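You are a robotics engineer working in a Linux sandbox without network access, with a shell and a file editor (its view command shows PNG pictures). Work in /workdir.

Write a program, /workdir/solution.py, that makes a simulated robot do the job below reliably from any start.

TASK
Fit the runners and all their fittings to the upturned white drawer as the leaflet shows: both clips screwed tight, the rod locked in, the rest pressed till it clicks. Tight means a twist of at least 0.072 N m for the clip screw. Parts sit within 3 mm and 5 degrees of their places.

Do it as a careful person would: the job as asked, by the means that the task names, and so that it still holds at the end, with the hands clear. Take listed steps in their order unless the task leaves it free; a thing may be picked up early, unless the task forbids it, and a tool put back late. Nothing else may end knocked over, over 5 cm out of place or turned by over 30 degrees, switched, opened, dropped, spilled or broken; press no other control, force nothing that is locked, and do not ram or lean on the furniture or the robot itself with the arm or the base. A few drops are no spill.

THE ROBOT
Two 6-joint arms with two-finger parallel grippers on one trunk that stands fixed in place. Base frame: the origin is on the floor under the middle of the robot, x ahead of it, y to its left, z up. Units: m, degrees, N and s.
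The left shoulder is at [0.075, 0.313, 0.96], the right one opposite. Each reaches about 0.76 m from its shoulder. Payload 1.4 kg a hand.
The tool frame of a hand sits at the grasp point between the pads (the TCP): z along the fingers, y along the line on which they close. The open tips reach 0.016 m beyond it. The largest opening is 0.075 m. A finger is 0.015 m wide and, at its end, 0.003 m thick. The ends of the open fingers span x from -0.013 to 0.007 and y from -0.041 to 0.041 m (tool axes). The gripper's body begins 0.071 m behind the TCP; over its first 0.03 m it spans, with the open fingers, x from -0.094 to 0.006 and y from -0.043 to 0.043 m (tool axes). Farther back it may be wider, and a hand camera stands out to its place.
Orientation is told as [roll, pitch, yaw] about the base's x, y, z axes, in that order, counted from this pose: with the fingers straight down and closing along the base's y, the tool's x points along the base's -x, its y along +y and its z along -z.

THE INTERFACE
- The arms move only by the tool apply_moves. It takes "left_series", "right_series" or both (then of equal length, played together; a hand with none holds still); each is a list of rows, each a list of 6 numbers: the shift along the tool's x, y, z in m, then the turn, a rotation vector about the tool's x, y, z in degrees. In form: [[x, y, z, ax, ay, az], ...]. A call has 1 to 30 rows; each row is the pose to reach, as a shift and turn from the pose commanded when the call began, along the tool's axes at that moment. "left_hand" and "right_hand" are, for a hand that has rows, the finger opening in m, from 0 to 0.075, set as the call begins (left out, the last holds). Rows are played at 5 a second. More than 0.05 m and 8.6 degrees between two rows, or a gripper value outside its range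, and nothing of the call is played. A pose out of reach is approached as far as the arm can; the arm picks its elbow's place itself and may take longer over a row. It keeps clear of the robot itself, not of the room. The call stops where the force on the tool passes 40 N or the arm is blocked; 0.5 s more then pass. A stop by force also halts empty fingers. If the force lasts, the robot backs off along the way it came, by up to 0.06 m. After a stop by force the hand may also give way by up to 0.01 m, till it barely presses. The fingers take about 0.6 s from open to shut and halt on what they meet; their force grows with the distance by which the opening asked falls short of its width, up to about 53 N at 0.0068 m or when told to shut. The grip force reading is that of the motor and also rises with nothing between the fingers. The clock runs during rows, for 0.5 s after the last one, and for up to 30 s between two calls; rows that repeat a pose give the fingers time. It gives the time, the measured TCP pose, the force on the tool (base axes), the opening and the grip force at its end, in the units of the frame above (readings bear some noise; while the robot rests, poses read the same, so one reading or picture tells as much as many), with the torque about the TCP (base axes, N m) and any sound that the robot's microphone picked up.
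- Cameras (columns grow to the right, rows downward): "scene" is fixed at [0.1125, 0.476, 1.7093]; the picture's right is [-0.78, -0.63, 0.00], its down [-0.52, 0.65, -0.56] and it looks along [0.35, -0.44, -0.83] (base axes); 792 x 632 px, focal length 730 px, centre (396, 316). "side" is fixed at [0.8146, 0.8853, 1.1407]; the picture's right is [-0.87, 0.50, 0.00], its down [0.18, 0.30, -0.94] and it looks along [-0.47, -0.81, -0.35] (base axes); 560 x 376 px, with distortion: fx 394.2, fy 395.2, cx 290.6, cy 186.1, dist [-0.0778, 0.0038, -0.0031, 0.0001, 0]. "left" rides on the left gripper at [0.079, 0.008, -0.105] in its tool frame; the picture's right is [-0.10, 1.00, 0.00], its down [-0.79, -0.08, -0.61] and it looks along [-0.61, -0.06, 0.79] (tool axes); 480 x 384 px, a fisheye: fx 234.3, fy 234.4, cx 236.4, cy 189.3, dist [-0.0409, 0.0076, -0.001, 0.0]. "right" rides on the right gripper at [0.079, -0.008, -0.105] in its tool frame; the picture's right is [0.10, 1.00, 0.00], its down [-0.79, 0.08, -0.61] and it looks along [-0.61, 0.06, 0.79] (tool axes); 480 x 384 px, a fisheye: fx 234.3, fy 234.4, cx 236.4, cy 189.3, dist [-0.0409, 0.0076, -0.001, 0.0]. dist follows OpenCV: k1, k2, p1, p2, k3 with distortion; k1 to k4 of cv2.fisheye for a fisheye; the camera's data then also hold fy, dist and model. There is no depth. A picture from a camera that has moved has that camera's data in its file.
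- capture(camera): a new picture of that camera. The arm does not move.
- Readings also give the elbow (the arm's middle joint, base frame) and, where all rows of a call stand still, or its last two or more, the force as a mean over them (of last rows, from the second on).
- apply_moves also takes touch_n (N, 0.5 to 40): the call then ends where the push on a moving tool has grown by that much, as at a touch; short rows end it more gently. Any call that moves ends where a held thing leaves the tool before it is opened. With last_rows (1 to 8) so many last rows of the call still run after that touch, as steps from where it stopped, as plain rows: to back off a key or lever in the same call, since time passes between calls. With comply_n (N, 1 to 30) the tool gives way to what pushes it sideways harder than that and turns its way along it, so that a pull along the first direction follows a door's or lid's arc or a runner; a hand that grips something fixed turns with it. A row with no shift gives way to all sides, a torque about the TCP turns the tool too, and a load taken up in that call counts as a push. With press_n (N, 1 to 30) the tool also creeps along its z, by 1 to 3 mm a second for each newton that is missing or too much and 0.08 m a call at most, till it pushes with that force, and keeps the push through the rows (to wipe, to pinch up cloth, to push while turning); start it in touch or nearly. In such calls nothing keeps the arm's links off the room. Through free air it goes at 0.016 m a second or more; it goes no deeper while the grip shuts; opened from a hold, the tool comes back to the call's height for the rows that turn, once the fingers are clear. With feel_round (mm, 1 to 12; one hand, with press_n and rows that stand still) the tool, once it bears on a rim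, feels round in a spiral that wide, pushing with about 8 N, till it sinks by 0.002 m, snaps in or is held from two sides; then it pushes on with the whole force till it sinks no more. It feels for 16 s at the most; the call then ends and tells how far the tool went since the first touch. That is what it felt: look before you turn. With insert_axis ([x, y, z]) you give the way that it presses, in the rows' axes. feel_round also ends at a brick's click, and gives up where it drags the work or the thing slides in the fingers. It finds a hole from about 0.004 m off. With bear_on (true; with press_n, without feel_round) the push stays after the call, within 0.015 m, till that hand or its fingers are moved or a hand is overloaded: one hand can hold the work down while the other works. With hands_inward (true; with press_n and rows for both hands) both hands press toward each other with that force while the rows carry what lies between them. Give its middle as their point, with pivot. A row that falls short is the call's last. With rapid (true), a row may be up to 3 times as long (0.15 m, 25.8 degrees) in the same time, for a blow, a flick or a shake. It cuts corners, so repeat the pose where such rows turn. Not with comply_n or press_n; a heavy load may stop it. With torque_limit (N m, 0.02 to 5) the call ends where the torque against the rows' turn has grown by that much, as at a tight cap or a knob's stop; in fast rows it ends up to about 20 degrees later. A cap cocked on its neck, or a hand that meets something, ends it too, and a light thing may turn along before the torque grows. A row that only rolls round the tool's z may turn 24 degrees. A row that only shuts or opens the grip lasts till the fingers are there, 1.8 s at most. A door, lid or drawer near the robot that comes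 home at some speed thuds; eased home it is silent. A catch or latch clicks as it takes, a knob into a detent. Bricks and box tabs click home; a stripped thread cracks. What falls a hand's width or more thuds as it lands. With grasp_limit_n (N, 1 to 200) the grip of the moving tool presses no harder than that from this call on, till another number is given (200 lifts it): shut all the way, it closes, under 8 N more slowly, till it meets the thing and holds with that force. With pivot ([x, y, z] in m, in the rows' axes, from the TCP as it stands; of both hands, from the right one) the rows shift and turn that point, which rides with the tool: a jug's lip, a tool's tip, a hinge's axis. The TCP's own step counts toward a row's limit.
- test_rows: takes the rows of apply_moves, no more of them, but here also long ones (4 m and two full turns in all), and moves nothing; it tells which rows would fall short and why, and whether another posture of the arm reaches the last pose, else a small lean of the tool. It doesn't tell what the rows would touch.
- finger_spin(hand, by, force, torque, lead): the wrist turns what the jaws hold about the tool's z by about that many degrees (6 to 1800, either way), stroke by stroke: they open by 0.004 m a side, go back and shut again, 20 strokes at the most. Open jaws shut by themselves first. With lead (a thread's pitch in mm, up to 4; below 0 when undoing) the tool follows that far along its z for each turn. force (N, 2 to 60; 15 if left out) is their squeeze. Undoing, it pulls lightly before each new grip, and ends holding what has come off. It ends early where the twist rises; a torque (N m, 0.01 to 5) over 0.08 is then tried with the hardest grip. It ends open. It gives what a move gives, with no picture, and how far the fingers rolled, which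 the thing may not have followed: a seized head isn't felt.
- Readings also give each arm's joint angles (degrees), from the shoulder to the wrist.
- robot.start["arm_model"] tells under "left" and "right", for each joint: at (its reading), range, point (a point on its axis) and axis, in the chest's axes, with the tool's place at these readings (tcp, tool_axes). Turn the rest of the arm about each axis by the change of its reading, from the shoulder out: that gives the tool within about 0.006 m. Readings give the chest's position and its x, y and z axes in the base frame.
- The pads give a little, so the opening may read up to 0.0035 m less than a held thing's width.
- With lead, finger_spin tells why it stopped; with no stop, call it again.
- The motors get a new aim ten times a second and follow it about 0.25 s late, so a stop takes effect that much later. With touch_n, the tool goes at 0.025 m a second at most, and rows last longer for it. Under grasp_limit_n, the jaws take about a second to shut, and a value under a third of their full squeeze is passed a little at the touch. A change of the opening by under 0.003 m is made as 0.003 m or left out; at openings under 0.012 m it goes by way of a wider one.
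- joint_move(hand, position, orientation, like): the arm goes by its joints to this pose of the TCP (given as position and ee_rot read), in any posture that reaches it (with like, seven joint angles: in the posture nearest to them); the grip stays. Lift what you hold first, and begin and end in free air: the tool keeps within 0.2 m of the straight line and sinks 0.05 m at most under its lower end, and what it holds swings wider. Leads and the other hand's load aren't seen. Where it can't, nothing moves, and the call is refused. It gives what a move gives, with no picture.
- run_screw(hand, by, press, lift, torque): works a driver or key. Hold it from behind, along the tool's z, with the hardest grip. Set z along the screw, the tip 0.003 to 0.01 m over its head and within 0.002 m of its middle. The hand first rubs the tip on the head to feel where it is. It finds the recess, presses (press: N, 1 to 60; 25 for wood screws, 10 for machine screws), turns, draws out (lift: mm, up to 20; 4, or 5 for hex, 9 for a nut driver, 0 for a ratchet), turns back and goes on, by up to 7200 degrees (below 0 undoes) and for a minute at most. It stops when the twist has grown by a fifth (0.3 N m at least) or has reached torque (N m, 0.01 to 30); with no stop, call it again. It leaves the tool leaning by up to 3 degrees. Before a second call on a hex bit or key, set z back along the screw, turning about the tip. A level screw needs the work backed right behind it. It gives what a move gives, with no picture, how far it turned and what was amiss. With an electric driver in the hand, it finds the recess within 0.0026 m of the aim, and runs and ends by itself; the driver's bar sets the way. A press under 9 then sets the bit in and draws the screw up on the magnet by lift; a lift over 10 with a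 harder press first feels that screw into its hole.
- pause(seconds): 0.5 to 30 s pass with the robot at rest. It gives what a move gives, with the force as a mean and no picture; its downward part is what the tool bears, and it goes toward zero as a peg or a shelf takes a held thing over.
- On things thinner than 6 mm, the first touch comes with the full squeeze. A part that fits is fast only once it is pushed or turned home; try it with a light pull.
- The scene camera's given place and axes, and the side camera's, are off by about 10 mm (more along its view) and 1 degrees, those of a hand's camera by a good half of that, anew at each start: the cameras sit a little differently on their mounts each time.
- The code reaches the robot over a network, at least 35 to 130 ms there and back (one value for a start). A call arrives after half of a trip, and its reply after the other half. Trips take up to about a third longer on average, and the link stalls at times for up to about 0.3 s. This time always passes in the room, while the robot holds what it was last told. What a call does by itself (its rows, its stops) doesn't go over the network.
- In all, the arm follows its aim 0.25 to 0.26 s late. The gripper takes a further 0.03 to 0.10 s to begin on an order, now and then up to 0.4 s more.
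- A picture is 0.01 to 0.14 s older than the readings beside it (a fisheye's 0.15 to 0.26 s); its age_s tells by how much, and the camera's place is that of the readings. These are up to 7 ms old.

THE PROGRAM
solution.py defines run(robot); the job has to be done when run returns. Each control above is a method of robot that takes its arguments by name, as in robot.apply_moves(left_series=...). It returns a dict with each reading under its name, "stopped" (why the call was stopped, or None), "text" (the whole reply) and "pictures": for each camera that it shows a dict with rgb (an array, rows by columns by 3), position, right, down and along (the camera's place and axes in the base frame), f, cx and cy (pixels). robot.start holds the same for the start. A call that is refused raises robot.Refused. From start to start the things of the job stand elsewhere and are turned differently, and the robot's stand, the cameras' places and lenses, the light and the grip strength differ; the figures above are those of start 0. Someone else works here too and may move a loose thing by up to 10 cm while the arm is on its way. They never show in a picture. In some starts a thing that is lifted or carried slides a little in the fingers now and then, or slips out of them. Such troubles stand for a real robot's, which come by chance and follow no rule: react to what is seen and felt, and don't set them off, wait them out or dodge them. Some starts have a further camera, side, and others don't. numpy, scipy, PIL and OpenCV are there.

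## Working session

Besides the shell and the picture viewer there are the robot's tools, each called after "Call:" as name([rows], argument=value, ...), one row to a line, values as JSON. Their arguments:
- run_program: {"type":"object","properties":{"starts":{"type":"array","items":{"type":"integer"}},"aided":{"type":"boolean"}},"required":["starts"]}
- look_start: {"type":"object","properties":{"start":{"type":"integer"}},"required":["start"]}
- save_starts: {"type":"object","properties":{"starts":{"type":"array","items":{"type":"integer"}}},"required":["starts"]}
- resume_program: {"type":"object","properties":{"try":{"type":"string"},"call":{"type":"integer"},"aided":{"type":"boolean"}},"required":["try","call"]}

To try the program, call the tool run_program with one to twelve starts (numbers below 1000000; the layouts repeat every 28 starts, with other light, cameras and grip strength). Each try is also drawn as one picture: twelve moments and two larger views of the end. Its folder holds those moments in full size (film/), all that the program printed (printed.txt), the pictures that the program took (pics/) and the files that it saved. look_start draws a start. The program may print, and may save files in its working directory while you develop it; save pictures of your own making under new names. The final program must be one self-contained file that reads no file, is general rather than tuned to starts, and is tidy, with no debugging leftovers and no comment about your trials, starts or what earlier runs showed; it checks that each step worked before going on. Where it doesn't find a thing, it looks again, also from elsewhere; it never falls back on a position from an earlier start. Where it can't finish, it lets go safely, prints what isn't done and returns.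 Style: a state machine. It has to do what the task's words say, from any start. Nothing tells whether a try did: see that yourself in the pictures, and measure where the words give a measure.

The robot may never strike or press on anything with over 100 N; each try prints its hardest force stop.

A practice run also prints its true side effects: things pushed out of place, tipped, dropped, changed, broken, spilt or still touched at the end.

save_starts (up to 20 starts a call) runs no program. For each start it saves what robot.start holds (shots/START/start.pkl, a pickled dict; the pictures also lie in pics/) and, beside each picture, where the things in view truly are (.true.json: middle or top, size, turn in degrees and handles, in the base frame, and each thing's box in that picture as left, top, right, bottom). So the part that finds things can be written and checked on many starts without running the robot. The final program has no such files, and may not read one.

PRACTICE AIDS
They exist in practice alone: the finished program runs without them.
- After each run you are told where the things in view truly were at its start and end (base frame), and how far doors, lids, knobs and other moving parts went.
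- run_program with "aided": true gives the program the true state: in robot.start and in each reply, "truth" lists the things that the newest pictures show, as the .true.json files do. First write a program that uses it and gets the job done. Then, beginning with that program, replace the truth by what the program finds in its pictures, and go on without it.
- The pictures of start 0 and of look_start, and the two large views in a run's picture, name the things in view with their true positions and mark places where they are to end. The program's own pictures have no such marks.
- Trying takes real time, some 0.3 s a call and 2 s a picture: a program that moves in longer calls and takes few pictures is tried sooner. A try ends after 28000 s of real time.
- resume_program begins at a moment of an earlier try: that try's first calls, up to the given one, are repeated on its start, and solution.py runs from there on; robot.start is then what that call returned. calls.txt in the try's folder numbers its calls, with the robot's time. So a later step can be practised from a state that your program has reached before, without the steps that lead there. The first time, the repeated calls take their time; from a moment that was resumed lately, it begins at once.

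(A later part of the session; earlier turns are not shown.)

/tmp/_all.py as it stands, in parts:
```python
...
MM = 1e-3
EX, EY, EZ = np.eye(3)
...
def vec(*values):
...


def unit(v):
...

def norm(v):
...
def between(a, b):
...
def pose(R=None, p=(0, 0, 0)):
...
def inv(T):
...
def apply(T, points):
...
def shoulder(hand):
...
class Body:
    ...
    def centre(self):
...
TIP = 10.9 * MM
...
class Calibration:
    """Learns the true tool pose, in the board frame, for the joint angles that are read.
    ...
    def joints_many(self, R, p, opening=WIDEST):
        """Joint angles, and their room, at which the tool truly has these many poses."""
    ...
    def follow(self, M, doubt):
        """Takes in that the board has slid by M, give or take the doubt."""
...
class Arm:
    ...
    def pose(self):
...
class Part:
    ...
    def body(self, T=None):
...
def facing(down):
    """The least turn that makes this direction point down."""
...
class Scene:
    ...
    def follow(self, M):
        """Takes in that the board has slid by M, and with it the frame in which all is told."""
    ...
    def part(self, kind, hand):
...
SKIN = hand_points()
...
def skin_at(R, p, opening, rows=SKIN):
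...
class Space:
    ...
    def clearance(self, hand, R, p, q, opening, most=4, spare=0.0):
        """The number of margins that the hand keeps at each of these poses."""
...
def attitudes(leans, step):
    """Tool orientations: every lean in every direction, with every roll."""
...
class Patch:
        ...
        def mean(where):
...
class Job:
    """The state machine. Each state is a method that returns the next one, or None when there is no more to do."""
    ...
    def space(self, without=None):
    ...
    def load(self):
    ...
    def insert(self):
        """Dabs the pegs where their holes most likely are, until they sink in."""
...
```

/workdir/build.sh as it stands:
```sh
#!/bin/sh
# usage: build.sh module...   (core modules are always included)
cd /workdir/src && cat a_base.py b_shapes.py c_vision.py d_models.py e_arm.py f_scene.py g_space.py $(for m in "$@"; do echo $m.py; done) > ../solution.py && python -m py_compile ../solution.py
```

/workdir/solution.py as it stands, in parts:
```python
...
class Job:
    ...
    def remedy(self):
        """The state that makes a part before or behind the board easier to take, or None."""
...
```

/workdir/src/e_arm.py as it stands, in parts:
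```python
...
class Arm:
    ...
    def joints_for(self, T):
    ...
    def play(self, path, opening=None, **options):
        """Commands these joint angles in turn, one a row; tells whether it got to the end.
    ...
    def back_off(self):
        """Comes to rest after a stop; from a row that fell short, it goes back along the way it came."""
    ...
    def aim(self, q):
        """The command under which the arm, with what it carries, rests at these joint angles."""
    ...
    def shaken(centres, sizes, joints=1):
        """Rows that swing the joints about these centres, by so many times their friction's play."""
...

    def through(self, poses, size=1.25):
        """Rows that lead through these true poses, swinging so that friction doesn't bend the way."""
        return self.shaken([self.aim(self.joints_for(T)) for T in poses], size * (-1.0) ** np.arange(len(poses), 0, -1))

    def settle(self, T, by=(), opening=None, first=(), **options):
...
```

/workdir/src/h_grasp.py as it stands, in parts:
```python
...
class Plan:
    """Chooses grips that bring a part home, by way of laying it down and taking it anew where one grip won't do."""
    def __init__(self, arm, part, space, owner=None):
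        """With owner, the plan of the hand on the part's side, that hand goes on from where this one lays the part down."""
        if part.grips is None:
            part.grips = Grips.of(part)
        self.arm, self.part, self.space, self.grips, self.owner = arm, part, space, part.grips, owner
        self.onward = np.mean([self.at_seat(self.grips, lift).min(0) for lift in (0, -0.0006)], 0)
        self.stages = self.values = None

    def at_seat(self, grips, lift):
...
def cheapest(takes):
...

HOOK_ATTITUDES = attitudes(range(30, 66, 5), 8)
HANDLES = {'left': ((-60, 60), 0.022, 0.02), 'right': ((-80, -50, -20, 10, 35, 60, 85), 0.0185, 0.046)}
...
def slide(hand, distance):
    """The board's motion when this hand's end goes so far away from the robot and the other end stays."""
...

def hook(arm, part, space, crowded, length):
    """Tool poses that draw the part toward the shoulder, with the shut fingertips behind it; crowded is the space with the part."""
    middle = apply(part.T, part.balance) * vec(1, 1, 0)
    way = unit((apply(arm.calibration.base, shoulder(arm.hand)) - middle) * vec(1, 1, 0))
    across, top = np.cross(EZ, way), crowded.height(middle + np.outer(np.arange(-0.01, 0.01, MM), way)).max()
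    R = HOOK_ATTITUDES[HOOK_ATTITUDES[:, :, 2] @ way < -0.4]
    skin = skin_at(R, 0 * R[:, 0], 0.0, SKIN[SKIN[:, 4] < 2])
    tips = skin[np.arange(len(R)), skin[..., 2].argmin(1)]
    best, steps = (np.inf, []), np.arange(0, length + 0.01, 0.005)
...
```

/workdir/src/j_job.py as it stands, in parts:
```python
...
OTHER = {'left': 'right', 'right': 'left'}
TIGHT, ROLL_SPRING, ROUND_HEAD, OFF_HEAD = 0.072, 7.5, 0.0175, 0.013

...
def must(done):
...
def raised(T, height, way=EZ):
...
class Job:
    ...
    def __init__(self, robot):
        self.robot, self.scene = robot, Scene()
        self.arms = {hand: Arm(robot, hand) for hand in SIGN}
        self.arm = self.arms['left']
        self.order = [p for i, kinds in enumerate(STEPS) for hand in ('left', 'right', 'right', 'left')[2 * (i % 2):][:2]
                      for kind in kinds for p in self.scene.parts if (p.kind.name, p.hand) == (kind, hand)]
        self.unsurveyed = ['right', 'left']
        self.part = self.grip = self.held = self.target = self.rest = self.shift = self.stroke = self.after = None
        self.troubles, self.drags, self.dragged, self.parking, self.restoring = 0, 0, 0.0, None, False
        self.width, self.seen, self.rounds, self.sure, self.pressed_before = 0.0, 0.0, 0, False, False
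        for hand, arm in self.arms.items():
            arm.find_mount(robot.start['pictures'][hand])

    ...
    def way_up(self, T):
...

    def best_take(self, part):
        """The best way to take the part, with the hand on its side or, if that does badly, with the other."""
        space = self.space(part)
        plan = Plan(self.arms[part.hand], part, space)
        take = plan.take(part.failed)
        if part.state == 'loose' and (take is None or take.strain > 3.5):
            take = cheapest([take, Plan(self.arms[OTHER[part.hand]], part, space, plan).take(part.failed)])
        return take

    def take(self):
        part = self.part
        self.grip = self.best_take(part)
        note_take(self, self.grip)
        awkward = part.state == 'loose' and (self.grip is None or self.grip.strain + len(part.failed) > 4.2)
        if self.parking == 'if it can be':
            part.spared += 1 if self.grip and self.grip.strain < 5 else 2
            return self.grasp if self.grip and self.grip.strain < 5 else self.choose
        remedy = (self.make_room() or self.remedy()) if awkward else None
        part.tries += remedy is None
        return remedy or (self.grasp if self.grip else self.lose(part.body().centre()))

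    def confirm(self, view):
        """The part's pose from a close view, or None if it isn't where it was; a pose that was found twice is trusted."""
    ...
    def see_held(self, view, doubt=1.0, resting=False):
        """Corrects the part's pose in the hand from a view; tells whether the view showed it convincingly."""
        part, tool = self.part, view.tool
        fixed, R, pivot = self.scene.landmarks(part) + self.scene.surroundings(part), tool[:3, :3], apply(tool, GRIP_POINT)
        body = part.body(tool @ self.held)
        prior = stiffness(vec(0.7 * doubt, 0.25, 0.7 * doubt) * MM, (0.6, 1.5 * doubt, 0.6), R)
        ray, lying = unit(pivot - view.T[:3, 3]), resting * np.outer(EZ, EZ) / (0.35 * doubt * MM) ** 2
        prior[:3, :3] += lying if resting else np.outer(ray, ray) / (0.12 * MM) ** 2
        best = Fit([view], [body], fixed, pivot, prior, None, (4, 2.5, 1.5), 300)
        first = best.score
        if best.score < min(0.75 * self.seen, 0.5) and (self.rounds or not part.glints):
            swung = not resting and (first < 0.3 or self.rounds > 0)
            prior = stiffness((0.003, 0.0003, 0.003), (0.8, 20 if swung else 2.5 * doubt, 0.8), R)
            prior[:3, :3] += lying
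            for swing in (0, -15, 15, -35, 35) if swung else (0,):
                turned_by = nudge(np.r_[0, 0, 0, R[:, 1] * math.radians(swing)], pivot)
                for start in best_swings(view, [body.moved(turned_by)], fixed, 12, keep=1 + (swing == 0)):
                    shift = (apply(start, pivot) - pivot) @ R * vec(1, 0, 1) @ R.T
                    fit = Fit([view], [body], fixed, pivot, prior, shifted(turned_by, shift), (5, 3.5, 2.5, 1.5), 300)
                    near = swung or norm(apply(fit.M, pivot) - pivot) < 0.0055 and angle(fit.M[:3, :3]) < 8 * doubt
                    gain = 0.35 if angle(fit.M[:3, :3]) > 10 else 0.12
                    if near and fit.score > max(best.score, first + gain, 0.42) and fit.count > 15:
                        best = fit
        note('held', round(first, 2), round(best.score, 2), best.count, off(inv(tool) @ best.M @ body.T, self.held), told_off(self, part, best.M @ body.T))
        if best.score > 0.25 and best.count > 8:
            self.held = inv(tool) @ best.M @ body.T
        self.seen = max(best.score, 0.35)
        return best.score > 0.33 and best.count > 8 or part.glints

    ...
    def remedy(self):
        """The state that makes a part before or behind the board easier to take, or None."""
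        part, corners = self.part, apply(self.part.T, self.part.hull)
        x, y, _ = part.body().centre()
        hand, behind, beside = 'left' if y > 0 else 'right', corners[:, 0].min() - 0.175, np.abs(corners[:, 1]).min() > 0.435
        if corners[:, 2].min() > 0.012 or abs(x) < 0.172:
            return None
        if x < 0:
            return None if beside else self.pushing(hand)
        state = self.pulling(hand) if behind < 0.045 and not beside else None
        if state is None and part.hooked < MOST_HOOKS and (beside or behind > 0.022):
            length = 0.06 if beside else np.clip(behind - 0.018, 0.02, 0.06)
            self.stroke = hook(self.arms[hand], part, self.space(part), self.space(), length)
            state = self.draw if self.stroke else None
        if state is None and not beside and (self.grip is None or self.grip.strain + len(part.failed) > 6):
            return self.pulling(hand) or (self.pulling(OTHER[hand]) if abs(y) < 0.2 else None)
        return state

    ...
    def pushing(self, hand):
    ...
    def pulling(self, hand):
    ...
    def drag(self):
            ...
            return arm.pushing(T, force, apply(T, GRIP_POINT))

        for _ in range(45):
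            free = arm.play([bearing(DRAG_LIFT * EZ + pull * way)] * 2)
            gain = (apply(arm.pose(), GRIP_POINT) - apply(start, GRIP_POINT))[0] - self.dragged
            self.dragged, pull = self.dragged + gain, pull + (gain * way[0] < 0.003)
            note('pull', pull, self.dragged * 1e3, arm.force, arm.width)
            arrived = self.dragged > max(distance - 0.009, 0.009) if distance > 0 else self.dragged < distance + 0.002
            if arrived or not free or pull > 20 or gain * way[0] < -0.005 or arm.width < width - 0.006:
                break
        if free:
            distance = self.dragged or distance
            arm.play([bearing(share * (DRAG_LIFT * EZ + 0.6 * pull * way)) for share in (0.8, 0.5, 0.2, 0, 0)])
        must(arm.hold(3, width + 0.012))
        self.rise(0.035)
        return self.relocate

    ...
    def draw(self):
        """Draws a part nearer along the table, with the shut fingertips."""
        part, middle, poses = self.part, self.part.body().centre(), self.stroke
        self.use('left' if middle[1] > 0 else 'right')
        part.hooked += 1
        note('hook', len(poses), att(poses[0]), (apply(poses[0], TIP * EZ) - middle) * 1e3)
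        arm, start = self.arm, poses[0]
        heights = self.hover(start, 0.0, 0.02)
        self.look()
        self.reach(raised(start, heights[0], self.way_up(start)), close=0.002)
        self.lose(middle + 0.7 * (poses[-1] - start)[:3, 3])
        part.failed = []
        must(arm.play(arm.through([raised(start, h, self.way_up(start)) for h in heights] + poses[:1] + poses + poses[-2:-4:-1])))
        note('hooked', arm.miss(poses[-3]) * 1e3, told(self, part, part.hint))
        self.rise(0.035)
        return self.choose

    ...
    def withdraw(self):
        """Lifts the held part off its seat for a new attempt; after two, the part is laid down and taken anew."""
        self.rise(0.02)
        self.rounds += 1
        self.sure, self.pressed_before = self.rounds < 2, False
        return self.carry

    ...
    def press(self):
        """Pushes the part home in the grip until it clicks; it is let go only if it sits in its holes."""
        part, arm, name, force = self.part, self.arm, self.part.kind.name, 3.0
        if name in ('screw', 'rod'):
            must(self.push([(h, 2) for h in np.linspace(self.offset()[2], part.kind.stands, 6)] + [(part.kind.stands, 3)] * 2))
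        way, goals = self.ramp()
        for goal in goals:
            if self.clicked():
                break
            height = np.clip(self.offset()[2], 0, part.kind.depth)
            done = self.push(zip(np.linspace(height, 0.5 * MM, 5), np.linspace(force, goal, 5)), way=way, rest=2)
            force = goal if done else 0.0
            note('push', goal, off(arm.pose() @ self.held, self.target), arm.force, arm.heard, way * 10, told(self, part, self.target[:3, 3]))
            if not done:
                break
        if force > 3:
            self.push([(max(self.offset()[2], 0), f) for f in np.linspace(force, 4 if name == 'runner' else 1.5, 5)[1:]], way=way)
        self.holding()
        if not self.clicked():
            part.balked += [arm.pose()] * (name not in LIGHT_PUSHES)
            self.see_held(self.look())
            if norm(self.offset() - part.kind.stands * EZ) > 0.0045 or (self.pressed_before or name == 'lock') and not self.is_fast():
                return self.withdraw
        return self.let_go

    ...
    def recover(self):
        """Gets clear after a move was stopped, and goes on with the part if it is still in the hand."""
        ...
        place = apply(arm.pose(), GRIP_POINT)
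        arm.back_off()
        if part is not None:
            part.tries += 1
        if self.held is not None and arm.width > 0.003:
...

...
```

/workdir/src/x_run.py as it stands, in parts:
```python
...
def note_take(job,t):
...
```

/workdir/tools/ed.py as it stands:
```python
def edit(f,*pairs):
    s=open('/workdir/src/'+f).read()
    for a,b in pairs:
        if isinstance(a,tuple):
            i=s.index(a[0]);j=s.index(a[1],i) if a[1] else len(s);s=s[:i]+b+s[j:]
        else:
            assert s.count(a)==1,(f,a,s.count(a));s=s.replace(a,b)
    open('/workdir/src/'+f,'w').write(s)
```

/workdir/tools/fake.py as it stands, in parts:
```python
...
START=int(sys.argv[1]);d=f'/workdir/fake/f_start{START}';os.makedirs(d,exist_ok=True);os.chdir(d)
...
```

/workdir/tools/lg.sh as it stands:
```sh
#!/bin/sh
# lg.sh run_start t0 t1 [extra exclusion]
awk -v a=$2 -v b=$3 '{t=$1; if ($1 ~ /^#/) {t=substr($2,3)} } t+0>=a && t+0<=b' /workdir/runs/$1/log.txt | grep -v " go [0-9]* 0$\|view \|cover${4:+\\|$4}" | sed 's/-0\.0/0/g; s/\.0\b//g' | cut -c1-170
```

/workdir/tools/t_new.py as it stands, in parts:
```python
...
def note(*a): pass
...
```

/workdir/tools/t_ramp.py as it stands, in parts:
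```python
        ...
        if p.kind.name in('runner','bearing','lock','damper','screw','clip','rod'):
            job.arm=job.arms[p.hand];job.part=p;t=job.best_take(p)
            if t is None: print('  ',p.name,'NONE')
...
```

```bash
cd /workdir && sh tools/lg.sh 035_start455 180 215 | cut -c1-260; grep -B12 -A3 "TROUBLE" runs/035_start484/log.txt | cut -c1-260; grep -h " push " runs/035_start451/log.txt | cut -c1-150 | sed -n 6,20p
```

```text
  183 reach 2 [-4.5 0.6 -6.6] [0.6 0.7 -1] [0.3 1 2 0 0 0.8]
  185 shut 0.0256 0.026 57.2
  185 held 0.64 0.64 264 [-0.3 -0.1 0.1 0 -0.2 0.2] tilt 0/0 ERR[0.3 0.4 -0.3]
  187 leave (-1 lean20c cz0 [5 114 85] tilt 0)
  190 held 0.71 0.71 268 [0.2 0.2 0.2 -0.3 0.4 -0.3] tilt 2/2 ERR[0.4 -0.1 -0.2]
  194 held 0.68 0.68 268 [-0.2 0 -0.1 -0.1 -0.5 0.1] tilt 1/1 ERR[0.9 1.2 -1]
   #98 t=196 apply_moves {'stopped': 'stopped in row 5 (left hand): the force on the tool passed its limit at 40 N (the readings are from after the stop); the commanded p
  196 TROUBLE insert Trouble() (insert)
  209 anchor [-0.7 4.7 6.9 -0.1 1.7 -0.9] 6.764
  209 leave (-1 lean20c cz0 [5 114 85] tilt 0)
  210 held 0.71 0.71 265 [0 0 0 -0.1 0.1 0.1] tilt 1/1 ERR[0.5 1.3 -0.3]
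  214 held 0.64 0.64 272 [-0.2 0 -0.1 0.1 -0.4 0] tilt 1/1 ERR[0.9 0.8 -0.4]
  556   view 73 #275 0.68 [0.2 -0.2 0.3 -0.0 -0.1 0.0]
  556 sighting ((left lock 0.8)) 0.24 tilt 1/0 ERR[-0.2 -0.3 0.2]
  556 spot [209.6 270.2 7.0] -0.7 left lock
  556 == left lock loose 2 #275 [208.7 269.3 7.2] tilt 1
  556 take L 2.7/11.6 w28 o42 lean41c cz-0.0 tip [0.0 3.4 5.3] c [1.0 0.0 0.0] 
  556 go 1 0
  560   view 74 #277 0.66 [-0.5 0.5 -0.0 0.0 -0.1 0.0]
  560 cover 1026 430
  560 hover 0.59 0.42 [0.2 0.3 -0.2 0.7 0.8 -0.8] tilt 0/0 ERR[0.1 -0.1 0.0]
  572 reach 4 [0.5 2.5 1.0] [2.5 1.4 6.8] [0.9 1.5 1.8 0.3 0.2 1.1]
  585 anchor [-0.6 1.4 -13.8 3.9 -1.3 -1.5] 8.619
  594 anchor [-0.1 4.8 12.9 -1.6 -0.8 -0.1] 12.3
  594 TROUBLE grasp Trouble() (grasp rise)
  608 anchor [-0.1 4.9 -2.6 2.9 -0.7 -0.1] 2.701
  608 == left lock loose 4 #299 [208.9 269.5 7.0] tilt 0
  608 take L 6.0/16.5 w29 o47 lean40c cz-0.0 tip [-3.3 -0.4 3.2] c [0.6 0.8 -0.0] ROUGH
  280 push 22.21 [-5.4 -2.0 -5.7 -0.6 1.5 -0.2] [0.1 -0.5 20.7] (snap) [0.1 0.0 -10.0] 
  374 push 13.47 [0.9 0.7 -3.2 0.5 0.3 0.2] [2.9 0.5 13.3] () [1.7 -1.3 -10.0] TRUE([99.0 113.0 116.0] 90 1)
  377 push 16.21 [0.8 0.9 -4.4 0.6 0.2 0.2] [2.9 1.7 14.7] () [1.7 -1.3 -10.0] TRUE([99.0 113.0 116.0] 90 1)
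  380 push 18.94 [1.3 1.3 -5.6 0.6 0.2 0.4] [2.0 1.7 18.6] () [1.7 -1.3 -10.0] TRUE([99.0 113.0 116.0] 90 1)
  383 push 21.67 [-0.5 -0.7 -0.2 -0.0 -0.1 -0.1] [-3.3 1.2 2.0] () [1.7 -1.3 -10.0] TRUE([99.0 113.0 116.0] 90 1)
  418 push 14.3 [0.2 -0.0 -2.4 0.1 0.3 0.1] [-7.6 4.2 12.7] () [2.6 -1.4 -10.0] TRUE([99.0 113.0 116.0] 89 1)
  421 push 17.19 [-0.2 -0.7 -3.5 0.3 0.4 -0.0] [-3.3 1.4 16.2] () [2.6 -1.4 -10.0] TRUE([99.0 113.0 116.0] 89 1)
  424 push 20.09 [-0.7 0.0 -4.8 0.2 0.4 -0.1] [-2.9 1.6 18.1] () [2.6 -1.4 -10.0] TRUE([99.0 113.0 116.0] 89 1)
  427 push 22.99 [-2.5 0.4 -8.1 0.2 1.0 0.0] [-2.1 0.1 20.9] (snap) [2.6 -1.4 -10.0] TRUE([99.0 113.0 115.0] 89 1)
  520 push 6 [-1.5 -1.5 -2.0 -0.1 0.7 -0.1] [0.7 -0.9 5.6] () [-0.0 -0.0 -10.0] TRUE([99.0 0.0 119.0] -90 30)
  576 push 16.15 [-1.2 -0.2 -2.0 0.2 1.2 0.1] [1.5 0.4 16.7] (snap) [0.0 0.0 -10.0] 
  614 push 14.22 [-1.8 -0.6 -2.8 0.6 0.2 -0.0] [-4.0 0.4 14.2] (snap) [2.1 -1.1 -10.0] TRUE([99.0 113.0 131.0] -90 2)
```

```bash
cd /workdir && grep -A3 "383 push\| 380 push" runs/035_start451/log.txt | cut -c1-330 | head; sh tools/lg.sh 035_start460 655 693 | cut -c1-200; grep -n "  view" runs/035_start460/log.txt | awk '$2>=660 && $2<=698'
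```

```text
  380 push 18.94 [1.3 1.3 -5.6 0.6 0.2 0.4] [2.0 1.7 18.6] () [1.7 -1.3 -10.0] TRUE([99.0 113.0 116.0] 90 1)
   #175 t=383 apply_moves {'stopped': 'stopped in row 12 (left hand): the arm was blocked; the commanded pose is now the measured one', 'stopped in row 12 (left hand)': 'the arm was blocked; the commanded pose is now the measured one'}
  383 push 21.67 [-0.5 -0.7 -0.2 -0.0 -0.1 -0.1] [-3.3 1.2 2.0] () [1.7 -1.3 -10.0] TRUE([99.0 113.0 116.0] 90 1)
  383   view 57 #176 0.64 [0.9 1.9 1.3 -0.0 -0.1 0.2]
  383 held 0.69 0.69 87 [0.1 0.0 0.1 0.1 -0.0 -0.0] tilt 0/1 ERR[0.4 2.2 -0.2]
  396 anchor [-1.9 8.7 -8.3 6.0 -10.5 0.5] 5.615
  655 laid [-110.1 229.1 25.5] TRUE([-109.7 228.2 25] 124 0)
  655 go 4 4
  664 sighting ((left lock 0.76)) 0.08 tilt 0/0 ERR[-0.3 0.1 -0.5]
  664 == left lock loose 2 #329 [-110 228.2 24.5] tilt 0
  664 take L 2.6/5.6 w22 o31 lean40c cz0 tip [3.3 0 5.3] c [0 1 0] 
  669 hover 0.55 0.9 [0.5 0.5 -0.1 0.7 -0.5 0] tilt 0/0 ERR[0.2 0.5 -0.6]
  677 reach 1 [-1.4 0.8 -1.1] [-0.5 1.1 -0.7] [0.6 0.7 2.5 0.8 0.1 1.1]
  678 shut 0.0208 0.022 51
  678 held 0.48 0.48 69 [-1 0 0.2 0.1 -1.6 -0.1] tilt 2/1 ERR[0.3 1 -0.1]
  681 leave (-1 lean38c cz0 [99 114 129] tilt 0)
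  681 go 3 1
  684 held 0.36 0.54 68 [0.4 0 -1.8 -0.1 -4.7 0] tilt 5/2 ERR[-0.9 0.8 1.3]
  692 dab [0 0 0] [-0.5 -0.5 2.3 0.3 -0.2 0.1] TRUE([99.2 113.4 132] 94 6)
  692 held 0.25 0.67 56 [-4.5 -0.1 -1.7 -0.1 -40.1 0] tilt 40/6 ERR[0.7 0.4 4.6]
  692 lined [2.2 -0.2 6.2]
330:  664   view 83 #329 0.61 [-0.1 -1.4 0.5 0.1 0.1 0.2]
335:  669   view 84 #331 0.62 [0.0 -0.3 -0.1 0.1 -0.0 -0.0]
340:  678   view 85 #335 0.6 [-0.1 0.2 -0.0 -0.1 0.1 -0.1]
344:  684   view 86 #338 0.63 [-0.4 0.4 -0.3 -0.0 0.1 0.1]
347:  692   view 87 #342 0.63 [-0.1 0.5 0.1 0.0 0.0 -0.1]
352:  697   view 88 #344 0.49 [3.0 -0.2 -3.0 0.1 -0.2 0.1]
```

```bash
cd /workdir && cat tools/t_block.py; OMP_NUM_THREADS=1 python tools/t_block.py runs/035_start451 runs/035_start469 runs/035_start484 runs/035_start460 runs/035_start456| cut -c1-200 | tail -70
```

```text
import sys,re
sys.path.insert(0,'/workdir/tools')
from dev import *
load('a_base','b_shapes','c_vision','d_models','e_arm','f_scene')
rows=[]
for run in sys.argv[1:]:
    L=logged(run);n=0;blocked=None;name=''
    for line in open(run+'/log.txt'):
        m=re.search(r' view (\d+) ',line)
        if m: n=int(m[1])
        if ' == ' in line: name=' '.join(line.split()[2:4])
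        if 'blocked' in line: blocked=int(re.search(r'row (\d+)',line)[1])
        elif ' push ' in line:
            F=float(line.split()[2]);d=L[n-1];hand=d['hand'];q=d['q']
            if d['held'] is not None:
                pt=d['held'][:3,3]
                T=forward(hand,q);T[2,3]-=0.015;q=solve(hand,T)
                c=loaded(hand,q[None],pt[None],-F*EZ)[0]
                g=gap(forward(hand,c),T)
                rows.append((g[0]*1e3,g[1],F,np.degrees(c-q),blocked,run[-3:],name,between(T[:3,2],-EZ),'snap' in line,(forward(hand,c)-T)[:3,3]*1e3))
            blocked=None
        elif not line.startswith('   #'): blocked=None
rows.sort(key=lambda r:-r[0]);seen=set()
for r in rows:
    k=(r[5],r[6],r[2],r[4],round(r[7]/5))
    if k in seen or r[0]<100 and not r[4]: continue
    seen.add(k);print(f'{r[0]:.0f} {r[1]:.0f} F{r[2]:.0f}',r[3].round(0),r[4],r[5],r[6],f'lean{r[7]:.0f}','S'*r[8],r[9].round(0))
201 35 F26 [ 0. 11.  7. 16.  6. -0.] 8 460 left bearing lean40 S [-118.   61. -150.]
190 32 F23 [-0. 10.  6. 16.  2.  0.] None 484 left bearing lean41 S [-119.   41. -143.]
189 32 F23 [ 0. 10.  6. 16.  5.  0.] None 451 left bearing lean42 S [-114.   61. -138.]
187 31 F23 [ 0. 10.  6. 15. -1. -0.] 12 484 right bearing lean39 S [-120.  -35. -139.]
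180 31 F23 [ 0. 10.  6. 14.  5. -0.] None 460 left bearing lean40  [-103.   53. -138.]
177 30 F24 [ 0. 10.  6. 14. -2.  0.] None 469 right bearing lean37 S [-112.  -20. -135.]
169 28 F20 [ 0.  8.  5. 14.  1.  0.] None 456 left bearing lean43 S [-102.   35. -130.]
168 28 F20 [ 0.  9.  5. 14.  2.  0.] None 484 left bearing lean41  [-102.   35. -129.]
166 28 F20 [ 0.  9.  5. 14.  4.  0.] None 451 left bearing lean42  [ -98.   52. -125.]
166 28 F22 [  0.   9.   5.  10. -14.   0.] 12 451 left bearing lean70  [ -61.   46. -147.]
165 27 F20 [ 0.  9.  5. 13. -1. -0.] None 484 right bearing lean39  [-103.  -30. -126.]
164 27 F20 [ 0.  9.  5. 13. -1. -0.] None 456 right bearing lean39 S [-102.  -29. -125.]
159 27 F20 [ 0.  9.  5. 13.  4. -0.] None 460 left bearing lean40  [ -89.   45. -124.]
156 26 F21 [ 0.  9.  5. 12. -1.  0.] None 469 right bearing lean37  [ -96.  -17. -122.]
146 24 F17 [ 0.  7.  5. 12.  1.  0.] None 456 left bearing lean43  [ -85.   29. -115.]
145 24 F17 [-0.  7.  5. 12.  1.  0.] None 484 left bearing lean41  [ -85.   29. -114.]
145 24 F19 [  0.   8.   4.   9. -12.   0.] None 451 left bearing lean70  [ -51.   39. -130.]
144 24 F17 [ 0.  7.  5. 12.  3.  0.] None 451 left bearing lean42  [ -82.   43. -110.]
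143 24 F18 [ 0.  7.  5. 11. -1. -0.] None 484 right bearing lean39  [ -86.  -25. -111.]
142 23 F18 [ 0.  7.  5. 11. -1. -0.] None 456 right bearing lean39  [ -86.  -24. -110.]
137 23 F17 [ 0.  7.  4. 11.  4. -0.] None 460 left bearing lean40  [ -74.   37. -109.]
135 22 F18 [ 0.  7.  5. 10. -1.  0.] None 469 right bearing lean37  [ -81.  -14. -107.]
129 22 F22 [ 0.  8.  5.  9.  0. -0.] None 451 right bearing lean26 S [-86. -12. -96.]
125 21 F16 [  0.   7.   4.   8. -10.   0.] None 451 left bearing lean70  [ -41.   33. -113.]
125 21 F14 [ 0.  6.  4. 10. -1. -0.] None 456 right lock lean42 S [-76. -21. -96.]
123 20 F14 [ 0.  6.  4. 10.  1.  0.] None 456 left bearing lean43  [-69.  24. -98.]
122 20 F14 [-0.  6.  4. 10.  1.  0.] None 484 left bearing lean41  [-69.  24. -98.]
121 20 F14 [ 0.  6.  4. 10.  3.  0.] None 451 left bearing lean42  [-67.  35. -94.]
120 20 F14 [ 0.  6.  4. 10.  3.  0.] None 451 left lock lean43 S [-64.  34. -96.]
120 20 F15 [ 0.  6.  4.  9. -1. -0.] None 484 right bearing lean39  [-70. -20. -95.]
120 20 F14 [ 0.  6.  4. 10. -1. -0.] None 484 right lock lean39 S [-73. -20. -93.]
119 19 F15 [ 0.  6.  4.  9. -1. -0.] None 456 right bearing lean39  [-70. -20. -95.]
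115 19 F14 [ 0.  6.  4.  9.  3. -0.] None 460 left bearing lean40  [-60.  30. -94.]
113 19 F15 [ 0.  6.  4.  9. -1.  0.] None 469 right bearing lean37  [-66. -11. -92.]
113 18 F17 [ 0.  7.  4.  7.  3. -0.] 16 460 left lock lean33  [-60.  30. -90.]
113 19 F15 [ 0.  6.  4.  9.  4. -0.] None 460 left lock lean42 S [-62.  32. -88.]
111 19 F19 [ 0.  7.  4.  7.  0. -0.] None 451 right bearing lean26  [-72. -10. -84.]
110 18 F21 [0. 8. 4. 6. 2. 0.] None 469 left runner lean17 S [-65.  29. -84.]
108 17 F21 [ 0.  8.  4.  5. -1.  0.] None 484 left runner lean20 S [-61.  27. -85.]
108 17 F21 [0. 8. 4. 5. 1. 0.] None 451 left runner lean20 S [-54.  36. -86.]
107 17 F21 [ 0.  8.  4.  5. -1.  0.] None 460 right bearing lean19 S [-66.  -7. -85.]
106 18 F21 [ 0.  8.  4.  6.  3. -0.] None 460 left runner lean19 S [-61.  36. -80.]
104 17 F13 [ 0.  6.  3.  6. -9.  0.] None 451 left bearing lean70  [-32.  26. -95.]
103 17 F16 [0. 6. 4. 8. 1. 0.] None 484 left lock lean31 S [-63.  22. -79.]
```

```bash
cd /workdir && python - <<'E'
import sys; sys.path.insert(0,'tools')
from ed import edit
edit('h_grasp.py',
("HOOK_ATTITUDES = attitudes(range(30, 66, 5), 8)","HOOK_ATTITUDES = attitudes(range(30, 76, 5), 8)"),
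(("def hook(arm, part",None),'''def drawing(arm, place):
    """The level way from a place toward the shoulder; the attitudes that point against it, and their shut fingers' skin and lowest point."""
    way = unit((apply(arm.calibration.base, shoulder(arm.hand)) - place) * vec(1, 1, 0))
    R = HOOK_ATTITUDES[HOOK_ATTITUDES[:, :, 2] @ way < -0.4]
    skin = skin_at(R, 0 * R[:, 0], 0.0, SKIN[SKIN[:, 4] < 2])
    return way, R, skin, skin[np.arange(len(R)), skin[..., 2].argmin(1)]


def stroke(arm, space, start, way, length):
    """The tool poses from start along the way, as far as they are free; and what it costs that they end early."""
    p = start[:3, 3] + np.outer(np.arange(0, length + 0.01, 0.005), way)
    R = np.repeat(start[None, :3, :3], len(p), 0)
    q, room = arm.calibration.joints_many(R, p, 0.0)
    count = np.cumprod((room > 0.5) & (space.clearance(arm.hand, R, p, q, 0.0, 2) > 1)).sum()
    return [pose(R[0], place) for place in p[:count]], 4 * (1 - count / len(p)) if count > 3 else np.inf


def hook(arm, part, space, crowded, length):
    """Tool poses that draw the part toward the shoulder, with the shut fingertips behind it; crowded is the space with the part."""
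    middle = apply(part.T, part.balance) * vec(1, 1, 0)
    way, R, skin, tips = drawing(arm, middle)
    across, top, best = np.cross(EZ, way), crowded.height(middle + np.outer(np.arange(-0.01, 0.01, MM), way)).max(), (np.inf, [])
    for height in np.arange(0.002, max(top - 0.0045, 0.0021), 0.003):
        below = skin[..., 2] - tips[:, 2:] < max(top - height, 0.004)
        low, high = np.where(below, skin @ across, 1).min(1), np.where(below, skin @ across, -1).max(1)
        starts = middle + np.outer(height - tips[:, 2], EZ) - np.outer(tips @ way, way) - np.outer((low + high) / 2, across)
        at = np.arange(len(R))
        for behind in np.arange(0.004, part.shape.radius + 0.05, 0.002):
            p = starts[at] - behind * way
            q, room = arm.calibration.joints_many(R[at], p, 0.0) if len(at) else (None, at)
            if not (room > 1).any():
                break
            at, p, q, room = (a[room > 1] for a in (at, p, q, room))
            free = crowded.clearance(arm.hand, R[at], p, q, 0.0, 3) > 2
            cost = 3 * (1 + R[at, 2, 2]) + 4 * (height / top) ** 2 + 6 / room - (high - low)[at] / 0.02
            for i in np.flatnonzero(free)[np.argsort(cost[free])][:5]:
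                poses, more = stroke(arm, space, pose(R[at[i]], p[i]), way, length)
                best = min(best, (cost[i] + more, poses), key=lambda option: option[0])
            at = at[~free]
    return best[1]


def rub(arm, part, space, length):
    """Tool poses that draw a part which is too far off to be hooked, with the shut fingertips bearing on its top."""
    points = apply(part.T, part.shape.points)
    top = points[points[:, 2] > points[:, 2].max() - 0.0015].mean(0)
    way, R, _, tips = drawing(arm, top)
    q, room = arm.calibration.joints_many(R, top - tips, 0.0)
    at = np.flatnonzero((room > 0.5) & (space.clearance(arm.hand, R, top - tips - 0.003 * EZ, q, 0.0, 2) > 1))
    cost, best = 3 * (1 + R[at, 2, 2]) + 6 / room[at], (np.inf, [])
    for i in np.argsort(cost)[:20]:
        poses, more = stroke(arm, space, pose(R[at[i]], top - tips[at[i]]), way, length)
        best = min(best, (cost[i] + more, poses), key=lambda option: option[0])
    return best[1]
'''))
E
cat > tools/t_rub.py <<'E'
import sys;sys.path.insert(0,'/workdir/tools');from dev import *
load('a_base','b_shapes','c_vision','d_models','e_arm','f_scene','g_space','i_find','h_grasp','j_job')
def att(T): return f"{between(T[:3,2],-EZ):.0f}{'c' if T[2,0]<-0.05 else 'f'}{T[2,1]:+.1f}"
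class R: start=pickle.load(open('/workdir/shots/0/start.pkl','rb'))
job=Job(R);M=slide('left',-.12)@slide('right',-.1);job.scene.follow(M)
board=pose(None,(.553,-.065,.72))@M
for h,a in job.arms.items(): a.calibration=Calibration(h,board)
for kind in('bearing','lock','buffer','wheel','lever'):
    p=job.scene.part(kind,'left');arm=job.arms['left'];print(kind,end=': ')
    rest=[d for d,m in p.rests if m>9][0]
    for D in(.70,.71,.72,.73,.74,.75,.76):
        y=0.1;at=apply(inv(board),vec(.06+math.sqrt(D*D-(y-.3)**2),y,.72));Rr=facing(rest)
        p.T=pose(Rr,at-Rr@p.balance*vec(1,1,0)-EZ*(Rr[2]@p.hull.T).min());p.state='loose'
        t0=time.time();h=hook(arm,p,job.space(p),job.space(),0.06);r=rub(arm,p,job.space(p),0.06)
        print(D,h and (att(h[0]),len(h)),r and (att(r[0]),len(r)),end=' | ')
    print(f'{time.time()-t0:.1f}s top',apply(p.T,p.hull)[:,2].max().round(3));p.state,p.T='slot',p.slot
E
OMP_NUM_THREADS=1 python tools/t_rub.py
```

```text
bearing: 0.7 ('60c-0.9', 14) ('45f-0.7', 14) | 0.71 ('60f+0.9', 14) ('50f-0.7', 14) | 0.72 [] ('55f-0.8', 14) | 0.73 [] ('55f+0.8', 14) | 0.74 [] ('60f-0.8', 14) | 0.75 ('70c-0.9', 14) [] | 0.76 ('75c-1.0', 14) [] | 0.4s top 0.022
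lock: 0.7 ('60c+0.9', 14) ('45f-0.7', 14) | 0.71 ('60f-0.9', 14) ('50f-0.7', 14) | 0.72 ('65c+0.9', 14) ('55f-0.8', 14) | 0.73 [] ('55f-0.8', 14) | 0.74 [] ('60f-0.9', 14) | 0.75 ('70c-0.9', 14) [] | 0.76 ('75c-1.0', 14) [] | 0.4s top 0.028
buffer: 0.7 ('60c+0.9', 14) ('45f-0.7', 14) | 0.71 ('60c-0.9', 14) ('50f+0.8', 14) | 0.72 ('60c-0.9', 14) ('50f+0.8', 14) | 0.73 [] ('55c-0.8', 14) | 0.74 ('60f-0.8', 14) ('60c-0.9', 14) | 0.75 ('70c-0.9', 14) [] | 0.76 ('75c-1.0', 14) [] | 0.4s top 0.016
wheel: 0.7 ('60c+0.9', 14) ('45f-0.7', 14) | 0.71 ('60c-0.9', 14) ('50f-0.7', 14) | 0.72 ('60c-0.9', 14) ('55f-0.8', 14) | 0.73 [] ('55f+0.8', 14) | 0.74 [] ('60f-0.8', 14) | 0.75 ('70c-0.9', 14) [] | 0.76 ('75c-1.0', 14) [] | 0.4s top 0.022
lever: 0.7 ('55f-0.8', 14) ('45f-0.7', 14) | 0.71 ('60f-0.9', 14) ('50f-0.7', 14) | 0.72 ('65c+0.9', 14) ('50f-0.7', 14) | 0.73 [] ('55f-0.8', 14) | 0.74 [] ('60f-0.8', 14) | 0.75 [] ('65c-0.9', 14) | 0.76 ('75c-1.0', 14) [] | 0.5s top 0.042
```

```bash
cd /workdir && sed -i "s/^job=Job(R);/job=Job(R);job.scene.feet={h:(0.29,0) for h in SIGN};/" tools/t_rub.py && OMP_NUM_THREADS=1 python tools/t_rub.py
```

```text
bearing: 0.7 ('60c-0.9', 14) ('45f-0.7', 14) | 0.71 ('60f+0.9', 14) ('50f-0.7', 14) | 0.72 ('65c+0.9', 14) ('55f-0.8', 14) | 0.73 [] ('55f+0.8', 14) | 0.74 [] ('60f-0.8', 14) | 0.75 [] ('70c-0.9', 14) | 0.76 [] ('70c-0.9', 14) | 0.3s top 0.022
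lock: 0.7 ('60c+0.9', 14) ('45f-0.7', 14) | 0.71 ('60f-0.9', 14) ('50f-0.7', 14) | 0.72 ('65c+0.9', 14) ('55f-0.8', 14) | 0.73 ('65c+0.9', 14) ('55f-0.8', 14) | 0.74 [] ('60f-0.9', 14) | 0.75 [] ('65c-0.9', 14) | 0.76 [] ('70c-0.9', 14) | 0.3s top 0.028
buffer: 0.7 ('60c+0.9', 14) ('45f-0.7', 14) | 0.71 ('60c-0.9', 14) ('50f+0.8', 14) | 0.72 ('60f-0.9', 14) ('50f+0.8', 14) | 0.73 ('65c+0.9', 14) ('55c-0.8', 14) | 0.74 [] ('60c-0.9', 14) | 0.75 [] ('65c-0.9', 14) | 0.76 [] ('70c-0.9', 11) | 0.2s top 0.016
wheel: 0.7 ('60c+0.9', 14) ('45f-0.7', 14) | 0.71 ('60c-0.9', 14) ('50f-0.7', 14) | 0.72 ('65f-0.9', 14) ('55f-0.8', 14) | 0.73 [] ('55f+0.8', 14) | 0.74 [] ('60f-0.8', 14) | 0.75 [] ('70c-0.9', 14) | 0.76 [] ('75c+0.9', 14) | 0.3s top 0.022
lever: 0.7 ('55f-0.8', 14) ('45f-0.7', 14) | 0.71 ('60f-0.9', 14) ('50f-0.7', 14) | 0.72 ('65c+0.9', 14) ('50f-0.7', 14) | 0.73 [] ('55f-0.8', 14) | 0.74 [] ('60f-0.8', 14) | 0.75 [] ('65c-0.9', 14) | 0.76 [] ('70c-0.9', 14) | 0.4s top 0.042
```

```bash
cd /workdir && python - <<'E'
import sys; sys.path.insert(0,'tools')
from ed import edit
edit('h_grasp.py',
("""    across, top, best = np.cross(EZ, way), crowded.height(middle + np.outer(np.arange(-0.01, 0.01, MM), way)).max(), (np.inf, [])
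""","""    top = min(crowded.height(middle + np.outer(np.arange(-0.01, 0.01, MM), way)).max(), apply(part.T, part.hull)[:, 2].max())
    across, best = np.cross(EZ, way), (np.inf, [])
"""),
('''    """The level way from a place toward the shoulder; the attitudes that point against it, and their shut fingers' skin and lowest point."""''',
 '''    """The level way from a place toward the shoulder, the attitudes that point against it, and the shut fingers' skin and
    its lowest point in each."""'''))
edit('e_arm.py',
('''    def through(self, poses, size=1.25):
        """Rows that lead through these true poses, swinging so that friction doesn't bend the way."""
        return self.shaken([self.aim(self.joints_for(T)) for T in poses], size * (-1.0) ** np.arange(len(poses), 0, -1))
''','''    def through(self, poses, force=0.0):
        """Rows that lead through these true poses, swinging so that friction doesn't bend the way; the fingertips bear down by force."""
        path = [self.pushing(T, -force * EZ, apply(T, TIP * EZ)) for T in poses]
        return self.shaken(path, 1.25 * (-1.0) ** np.arange(len(poses), 0, -1))
'''))
edit('j_job.py',
("""        self.width, self.seen, self.rounds, self.sure, self.pressed_before = 0.0, 0.0, 0, False, False
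""","""        self.width, self.seen, self.rounds, self.sure, self.pressed_before, self.jolted = 0.0, 0.0, 0, False, False, False
"""),
("""            swung = not resting and (first < 0.3 or self.rounds > 0)
""","""            swung = self.jolted and not resting and (first < 0.3 or self.rounds > 0)
"""),
("""        self.seen = max(best.score, 0.35)
""","""        self.seen, self.jolted = max(best.score, 0.35), resting or self.jolted and best.score < 0.4
"""),
("""            force = goal if done else 0.0
""","""            force, self.jolted = goal if done else 0.0, True
"""),
("""        arm.back_off()
""","""        arm.back_off()
        self.jolted = True
"""),
("""        self.rounds += 1
        self.sure, self.pressed_before = self.rounds < 2, False
""","""        self.rounds += 1
        self.sure, self.pressed_before, self.jolted = self.rounds < 2, False, True
"""),
("pull > 20","pull > 23"),
("""            self.stroke = hook(self.arms[hand], part, self.space(part), self.space(), length)
            state = self.draw if self.stroke else None
""","""            arm, space = self.arms[hand], self.space(part)
            self.stroke = hook(arm, part, space, self.space(), length), 0.0
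            if not self.stroke[0] and self.grip is None:
                self.stroke = rub(arm, part, space, length), RUBBING
            state = self.draw if self.stroke[0] else None
"""),
("""        part, middle, poses = self.part, self.part.body().centre(), self.stroke
""","""        part, middle, (poses, force) = self.part, self.part.body().centre(), self.stroke
"""),
("note('hook', len(poses),","note('hook', force, len(poses),"),
("""        must(arm.play(arm.through([raised(start, h, self.way_up(start)) for h in heights] + poses[:1] + poses + poses[-2:-4:-1])))
""","""        down, back = [raised(start, h, self.way_up(start)) for h in heights], poses[-1:] * 2 if force else poses[-2:-4:-1]
        must(arm.play(arm.through(down) + arm.through(poses[:1] + poses, force) + arm.through(back)))
"""),
("TIGHT, ROLL_SPRING","FAR_SEAT, RUBBING = 5.0, 4.0\nTIGHT, ROLL_SPRING"),
(("    def best_take(self, part):","        awkward = part.state"),'''    def take(self):
        """Plans how to take the part, with the hand on its side or, if that does badly, with the other.
        Where its seat or the part itself is hard to reach, that is put right first."""
        part, space = self.part, self.space(self.part)
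        plan = Plan(self.arms[part.hand], part, space)
        nearer = self.pulling(part.hand) if plan.onward.min() > FAR_SEAT and plan.stretch > 0.6 and not self.parking else None
        if nearer is not None:
            return nearer
        self.grip = plan.take(part.failed)
        if part.state == 'loose' and (self.grip is None or self.grip.strain > 3.5):
            self.grip = cheapest([self.grip, Plan(self.arms[OTHER[part.hand]], part, space, plan).take(part.failed)])
        note_take(self, self.grip)
'''))
edit('h_grasp.py',
("""        self.stages = self.values = None
""","""        self.stretch = norm((apply(inv(arm.calibration.base), part.seat[:3, 3]) - shoulder(arm.hand))[:2])
        self.stages = self.values = None
"""))
E
grep -n "through(" src/*.py | grep -v "^src/x_"; cat src/x_dev.py | head -60
```

```text
src/e_arm.py:221:    def through(self, poses, force=0.0):
src/e_arm.py:229:        return self.play(list(first) + self.through(by) + self.shaken([q] * 3, SWINGS) + [q], opening, **options)
src/e_arm.py:277:        if not self.play(self.through(by) + self.shaken([over] * 3, SWINGS) + [over]):
src/j_job.py:135:        arm.play(arm.through(poses) + [arm.aim(arm.joints_for(poses[-1]))], opening)
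src/j_job.py:605:        must(arm.play(arm.through(down) + arm.through(poses[:1] + poses, force) + arm.through(back)))

import pickle,os,time,traceback,resource
np.set_printoptions(precision=2,suppress=True,linewidth=200)
LOG=open('log.txt','w',buffering=1)
def log(*a): print(*a,file=LOG)
NAMES={'clip':'locking clip','screw':'clip screw','wheel':'height wheel','lever':'release lever','runner':'runner','damper':'soft close damper','buffer':'end buffer','bearing':'rod bearing','rod':'pinion rod','lock':'rod lock'}
def true_board(robot):
    t=[t for t in robot.start['truth'] if t['name']=='right runner'][0]['centre']
    return pose(None,(t[0],t[1]+0.212,0.72))
class Spy:
    def __init__(s,robot): s.r=robot;s.start=robot.start;s.Refused=robot.Refused;s.n=0;s.pics=0;s.real={};s.t0=time.time();s.truth=robot.start.get('truth');s.t=0
    def __getattr__(s,name):
        def call(**k):
            t0=time.time();r=getattr(s.r,name)(**k);s.real[name]=s.real.get(name,0)+time.time()-t0;s.n+=1;s.t=r.get('t',s.t)
            if r.get('truth'): s.truth=r['truth']
            extra={a:b for a,b in r.items() if a not in('text','pictures','truth','t','taken','stops so far','head pan, tilt') and not a.startswith(('left_','right_','chest')) and 'joints allow' not in a and b}
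            if extra: log(f'   #{s.n} t={s.t:.0f}',name,extra)
            return r
        return call
def told(robot,board,part,near):
    L=[t for t in robot.truth if NAMES[part.kind.name] in t['name']]
    if not L: return None
    t=min(L,key=lambda t:norm(t['centre']-board[:3,3]-near))
    return ((t['centre']-board[:3,3])*1e3).round(0),t['yaw'],t['tilt'],((np.array(t['foot_top_z'])-.72)*1e3).round(0)
def off(A,B): return np.r_[(A-B)[:3,3]*1e3,np.degrees(log3(A[:3,:3]@B[:3,:3].T))]
def stamp(robot): return f"sim {robot.t:.0f} calls {robot.n} real {time.time()-robot.t0:.0f} cpu {time.process_time():.0f} rss {resource.getrusage(0).ru_maxrss//1024} "+' '.join(f'{k} {v:.0f}' for k,v in robot.real.items())
def keep(view,**more):
    return dict(rgb=view.rgb.astype(np.uint8),T=view.T.copy(),focal=view.focal,middle=view.middle,dist=view.dist,model=view.model,own=[b.T for b in view.own],score=getattr(view,'score',0),**more)
START=int(os.getcwd().split('start')[1]) if 'start' in os.getcwd() else 0
```

```bash
cd /workdir && cat > src/x_far.py <<'E'
LIMIT=1150 if START in(525,511,539) else 800
def DEV(job):
    job.restore=lambda:None
    if START in(525,511,539):
        job.order=[p for p in job.order if p.kind.name in('runner','bearing','rod','lock')];return
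    globals()['hook']=lambda *a:[]
    def take():
        p=job.part;job.grip=None
        s=None if job.parking or p.state!='loose' or p.body().centre()[0]<0.17 or p.hooked>=1 else job.remedy()
        if s is None: job.order.remove(p)
        return s or job.choose
    job.take=take
E
sed -i 's/job.best_take(p)/Plan(job.arms[p.hand],p,job.space(p)).take()/' tools/t_ramp.py; sh build.sh i_find h_grasp j_job x_dev x_run x_all && export OMP_NUM_THREADS=1 && (timeout 100 python tools/fake.py 7 2>&1 | tail -3 | cut -c1-200); grep -h TROUBLE log.txt /tmp/*/log.txt 2>/dev/null | head -5; sh build.sh i_find h_grasp j_job x_dev x_run x_far; python -c "import ast;ast.parse(open('solution.py').read())"; rm -rf bak/src_036; cp -r src bak/src_036
```

```text
(no output)
```

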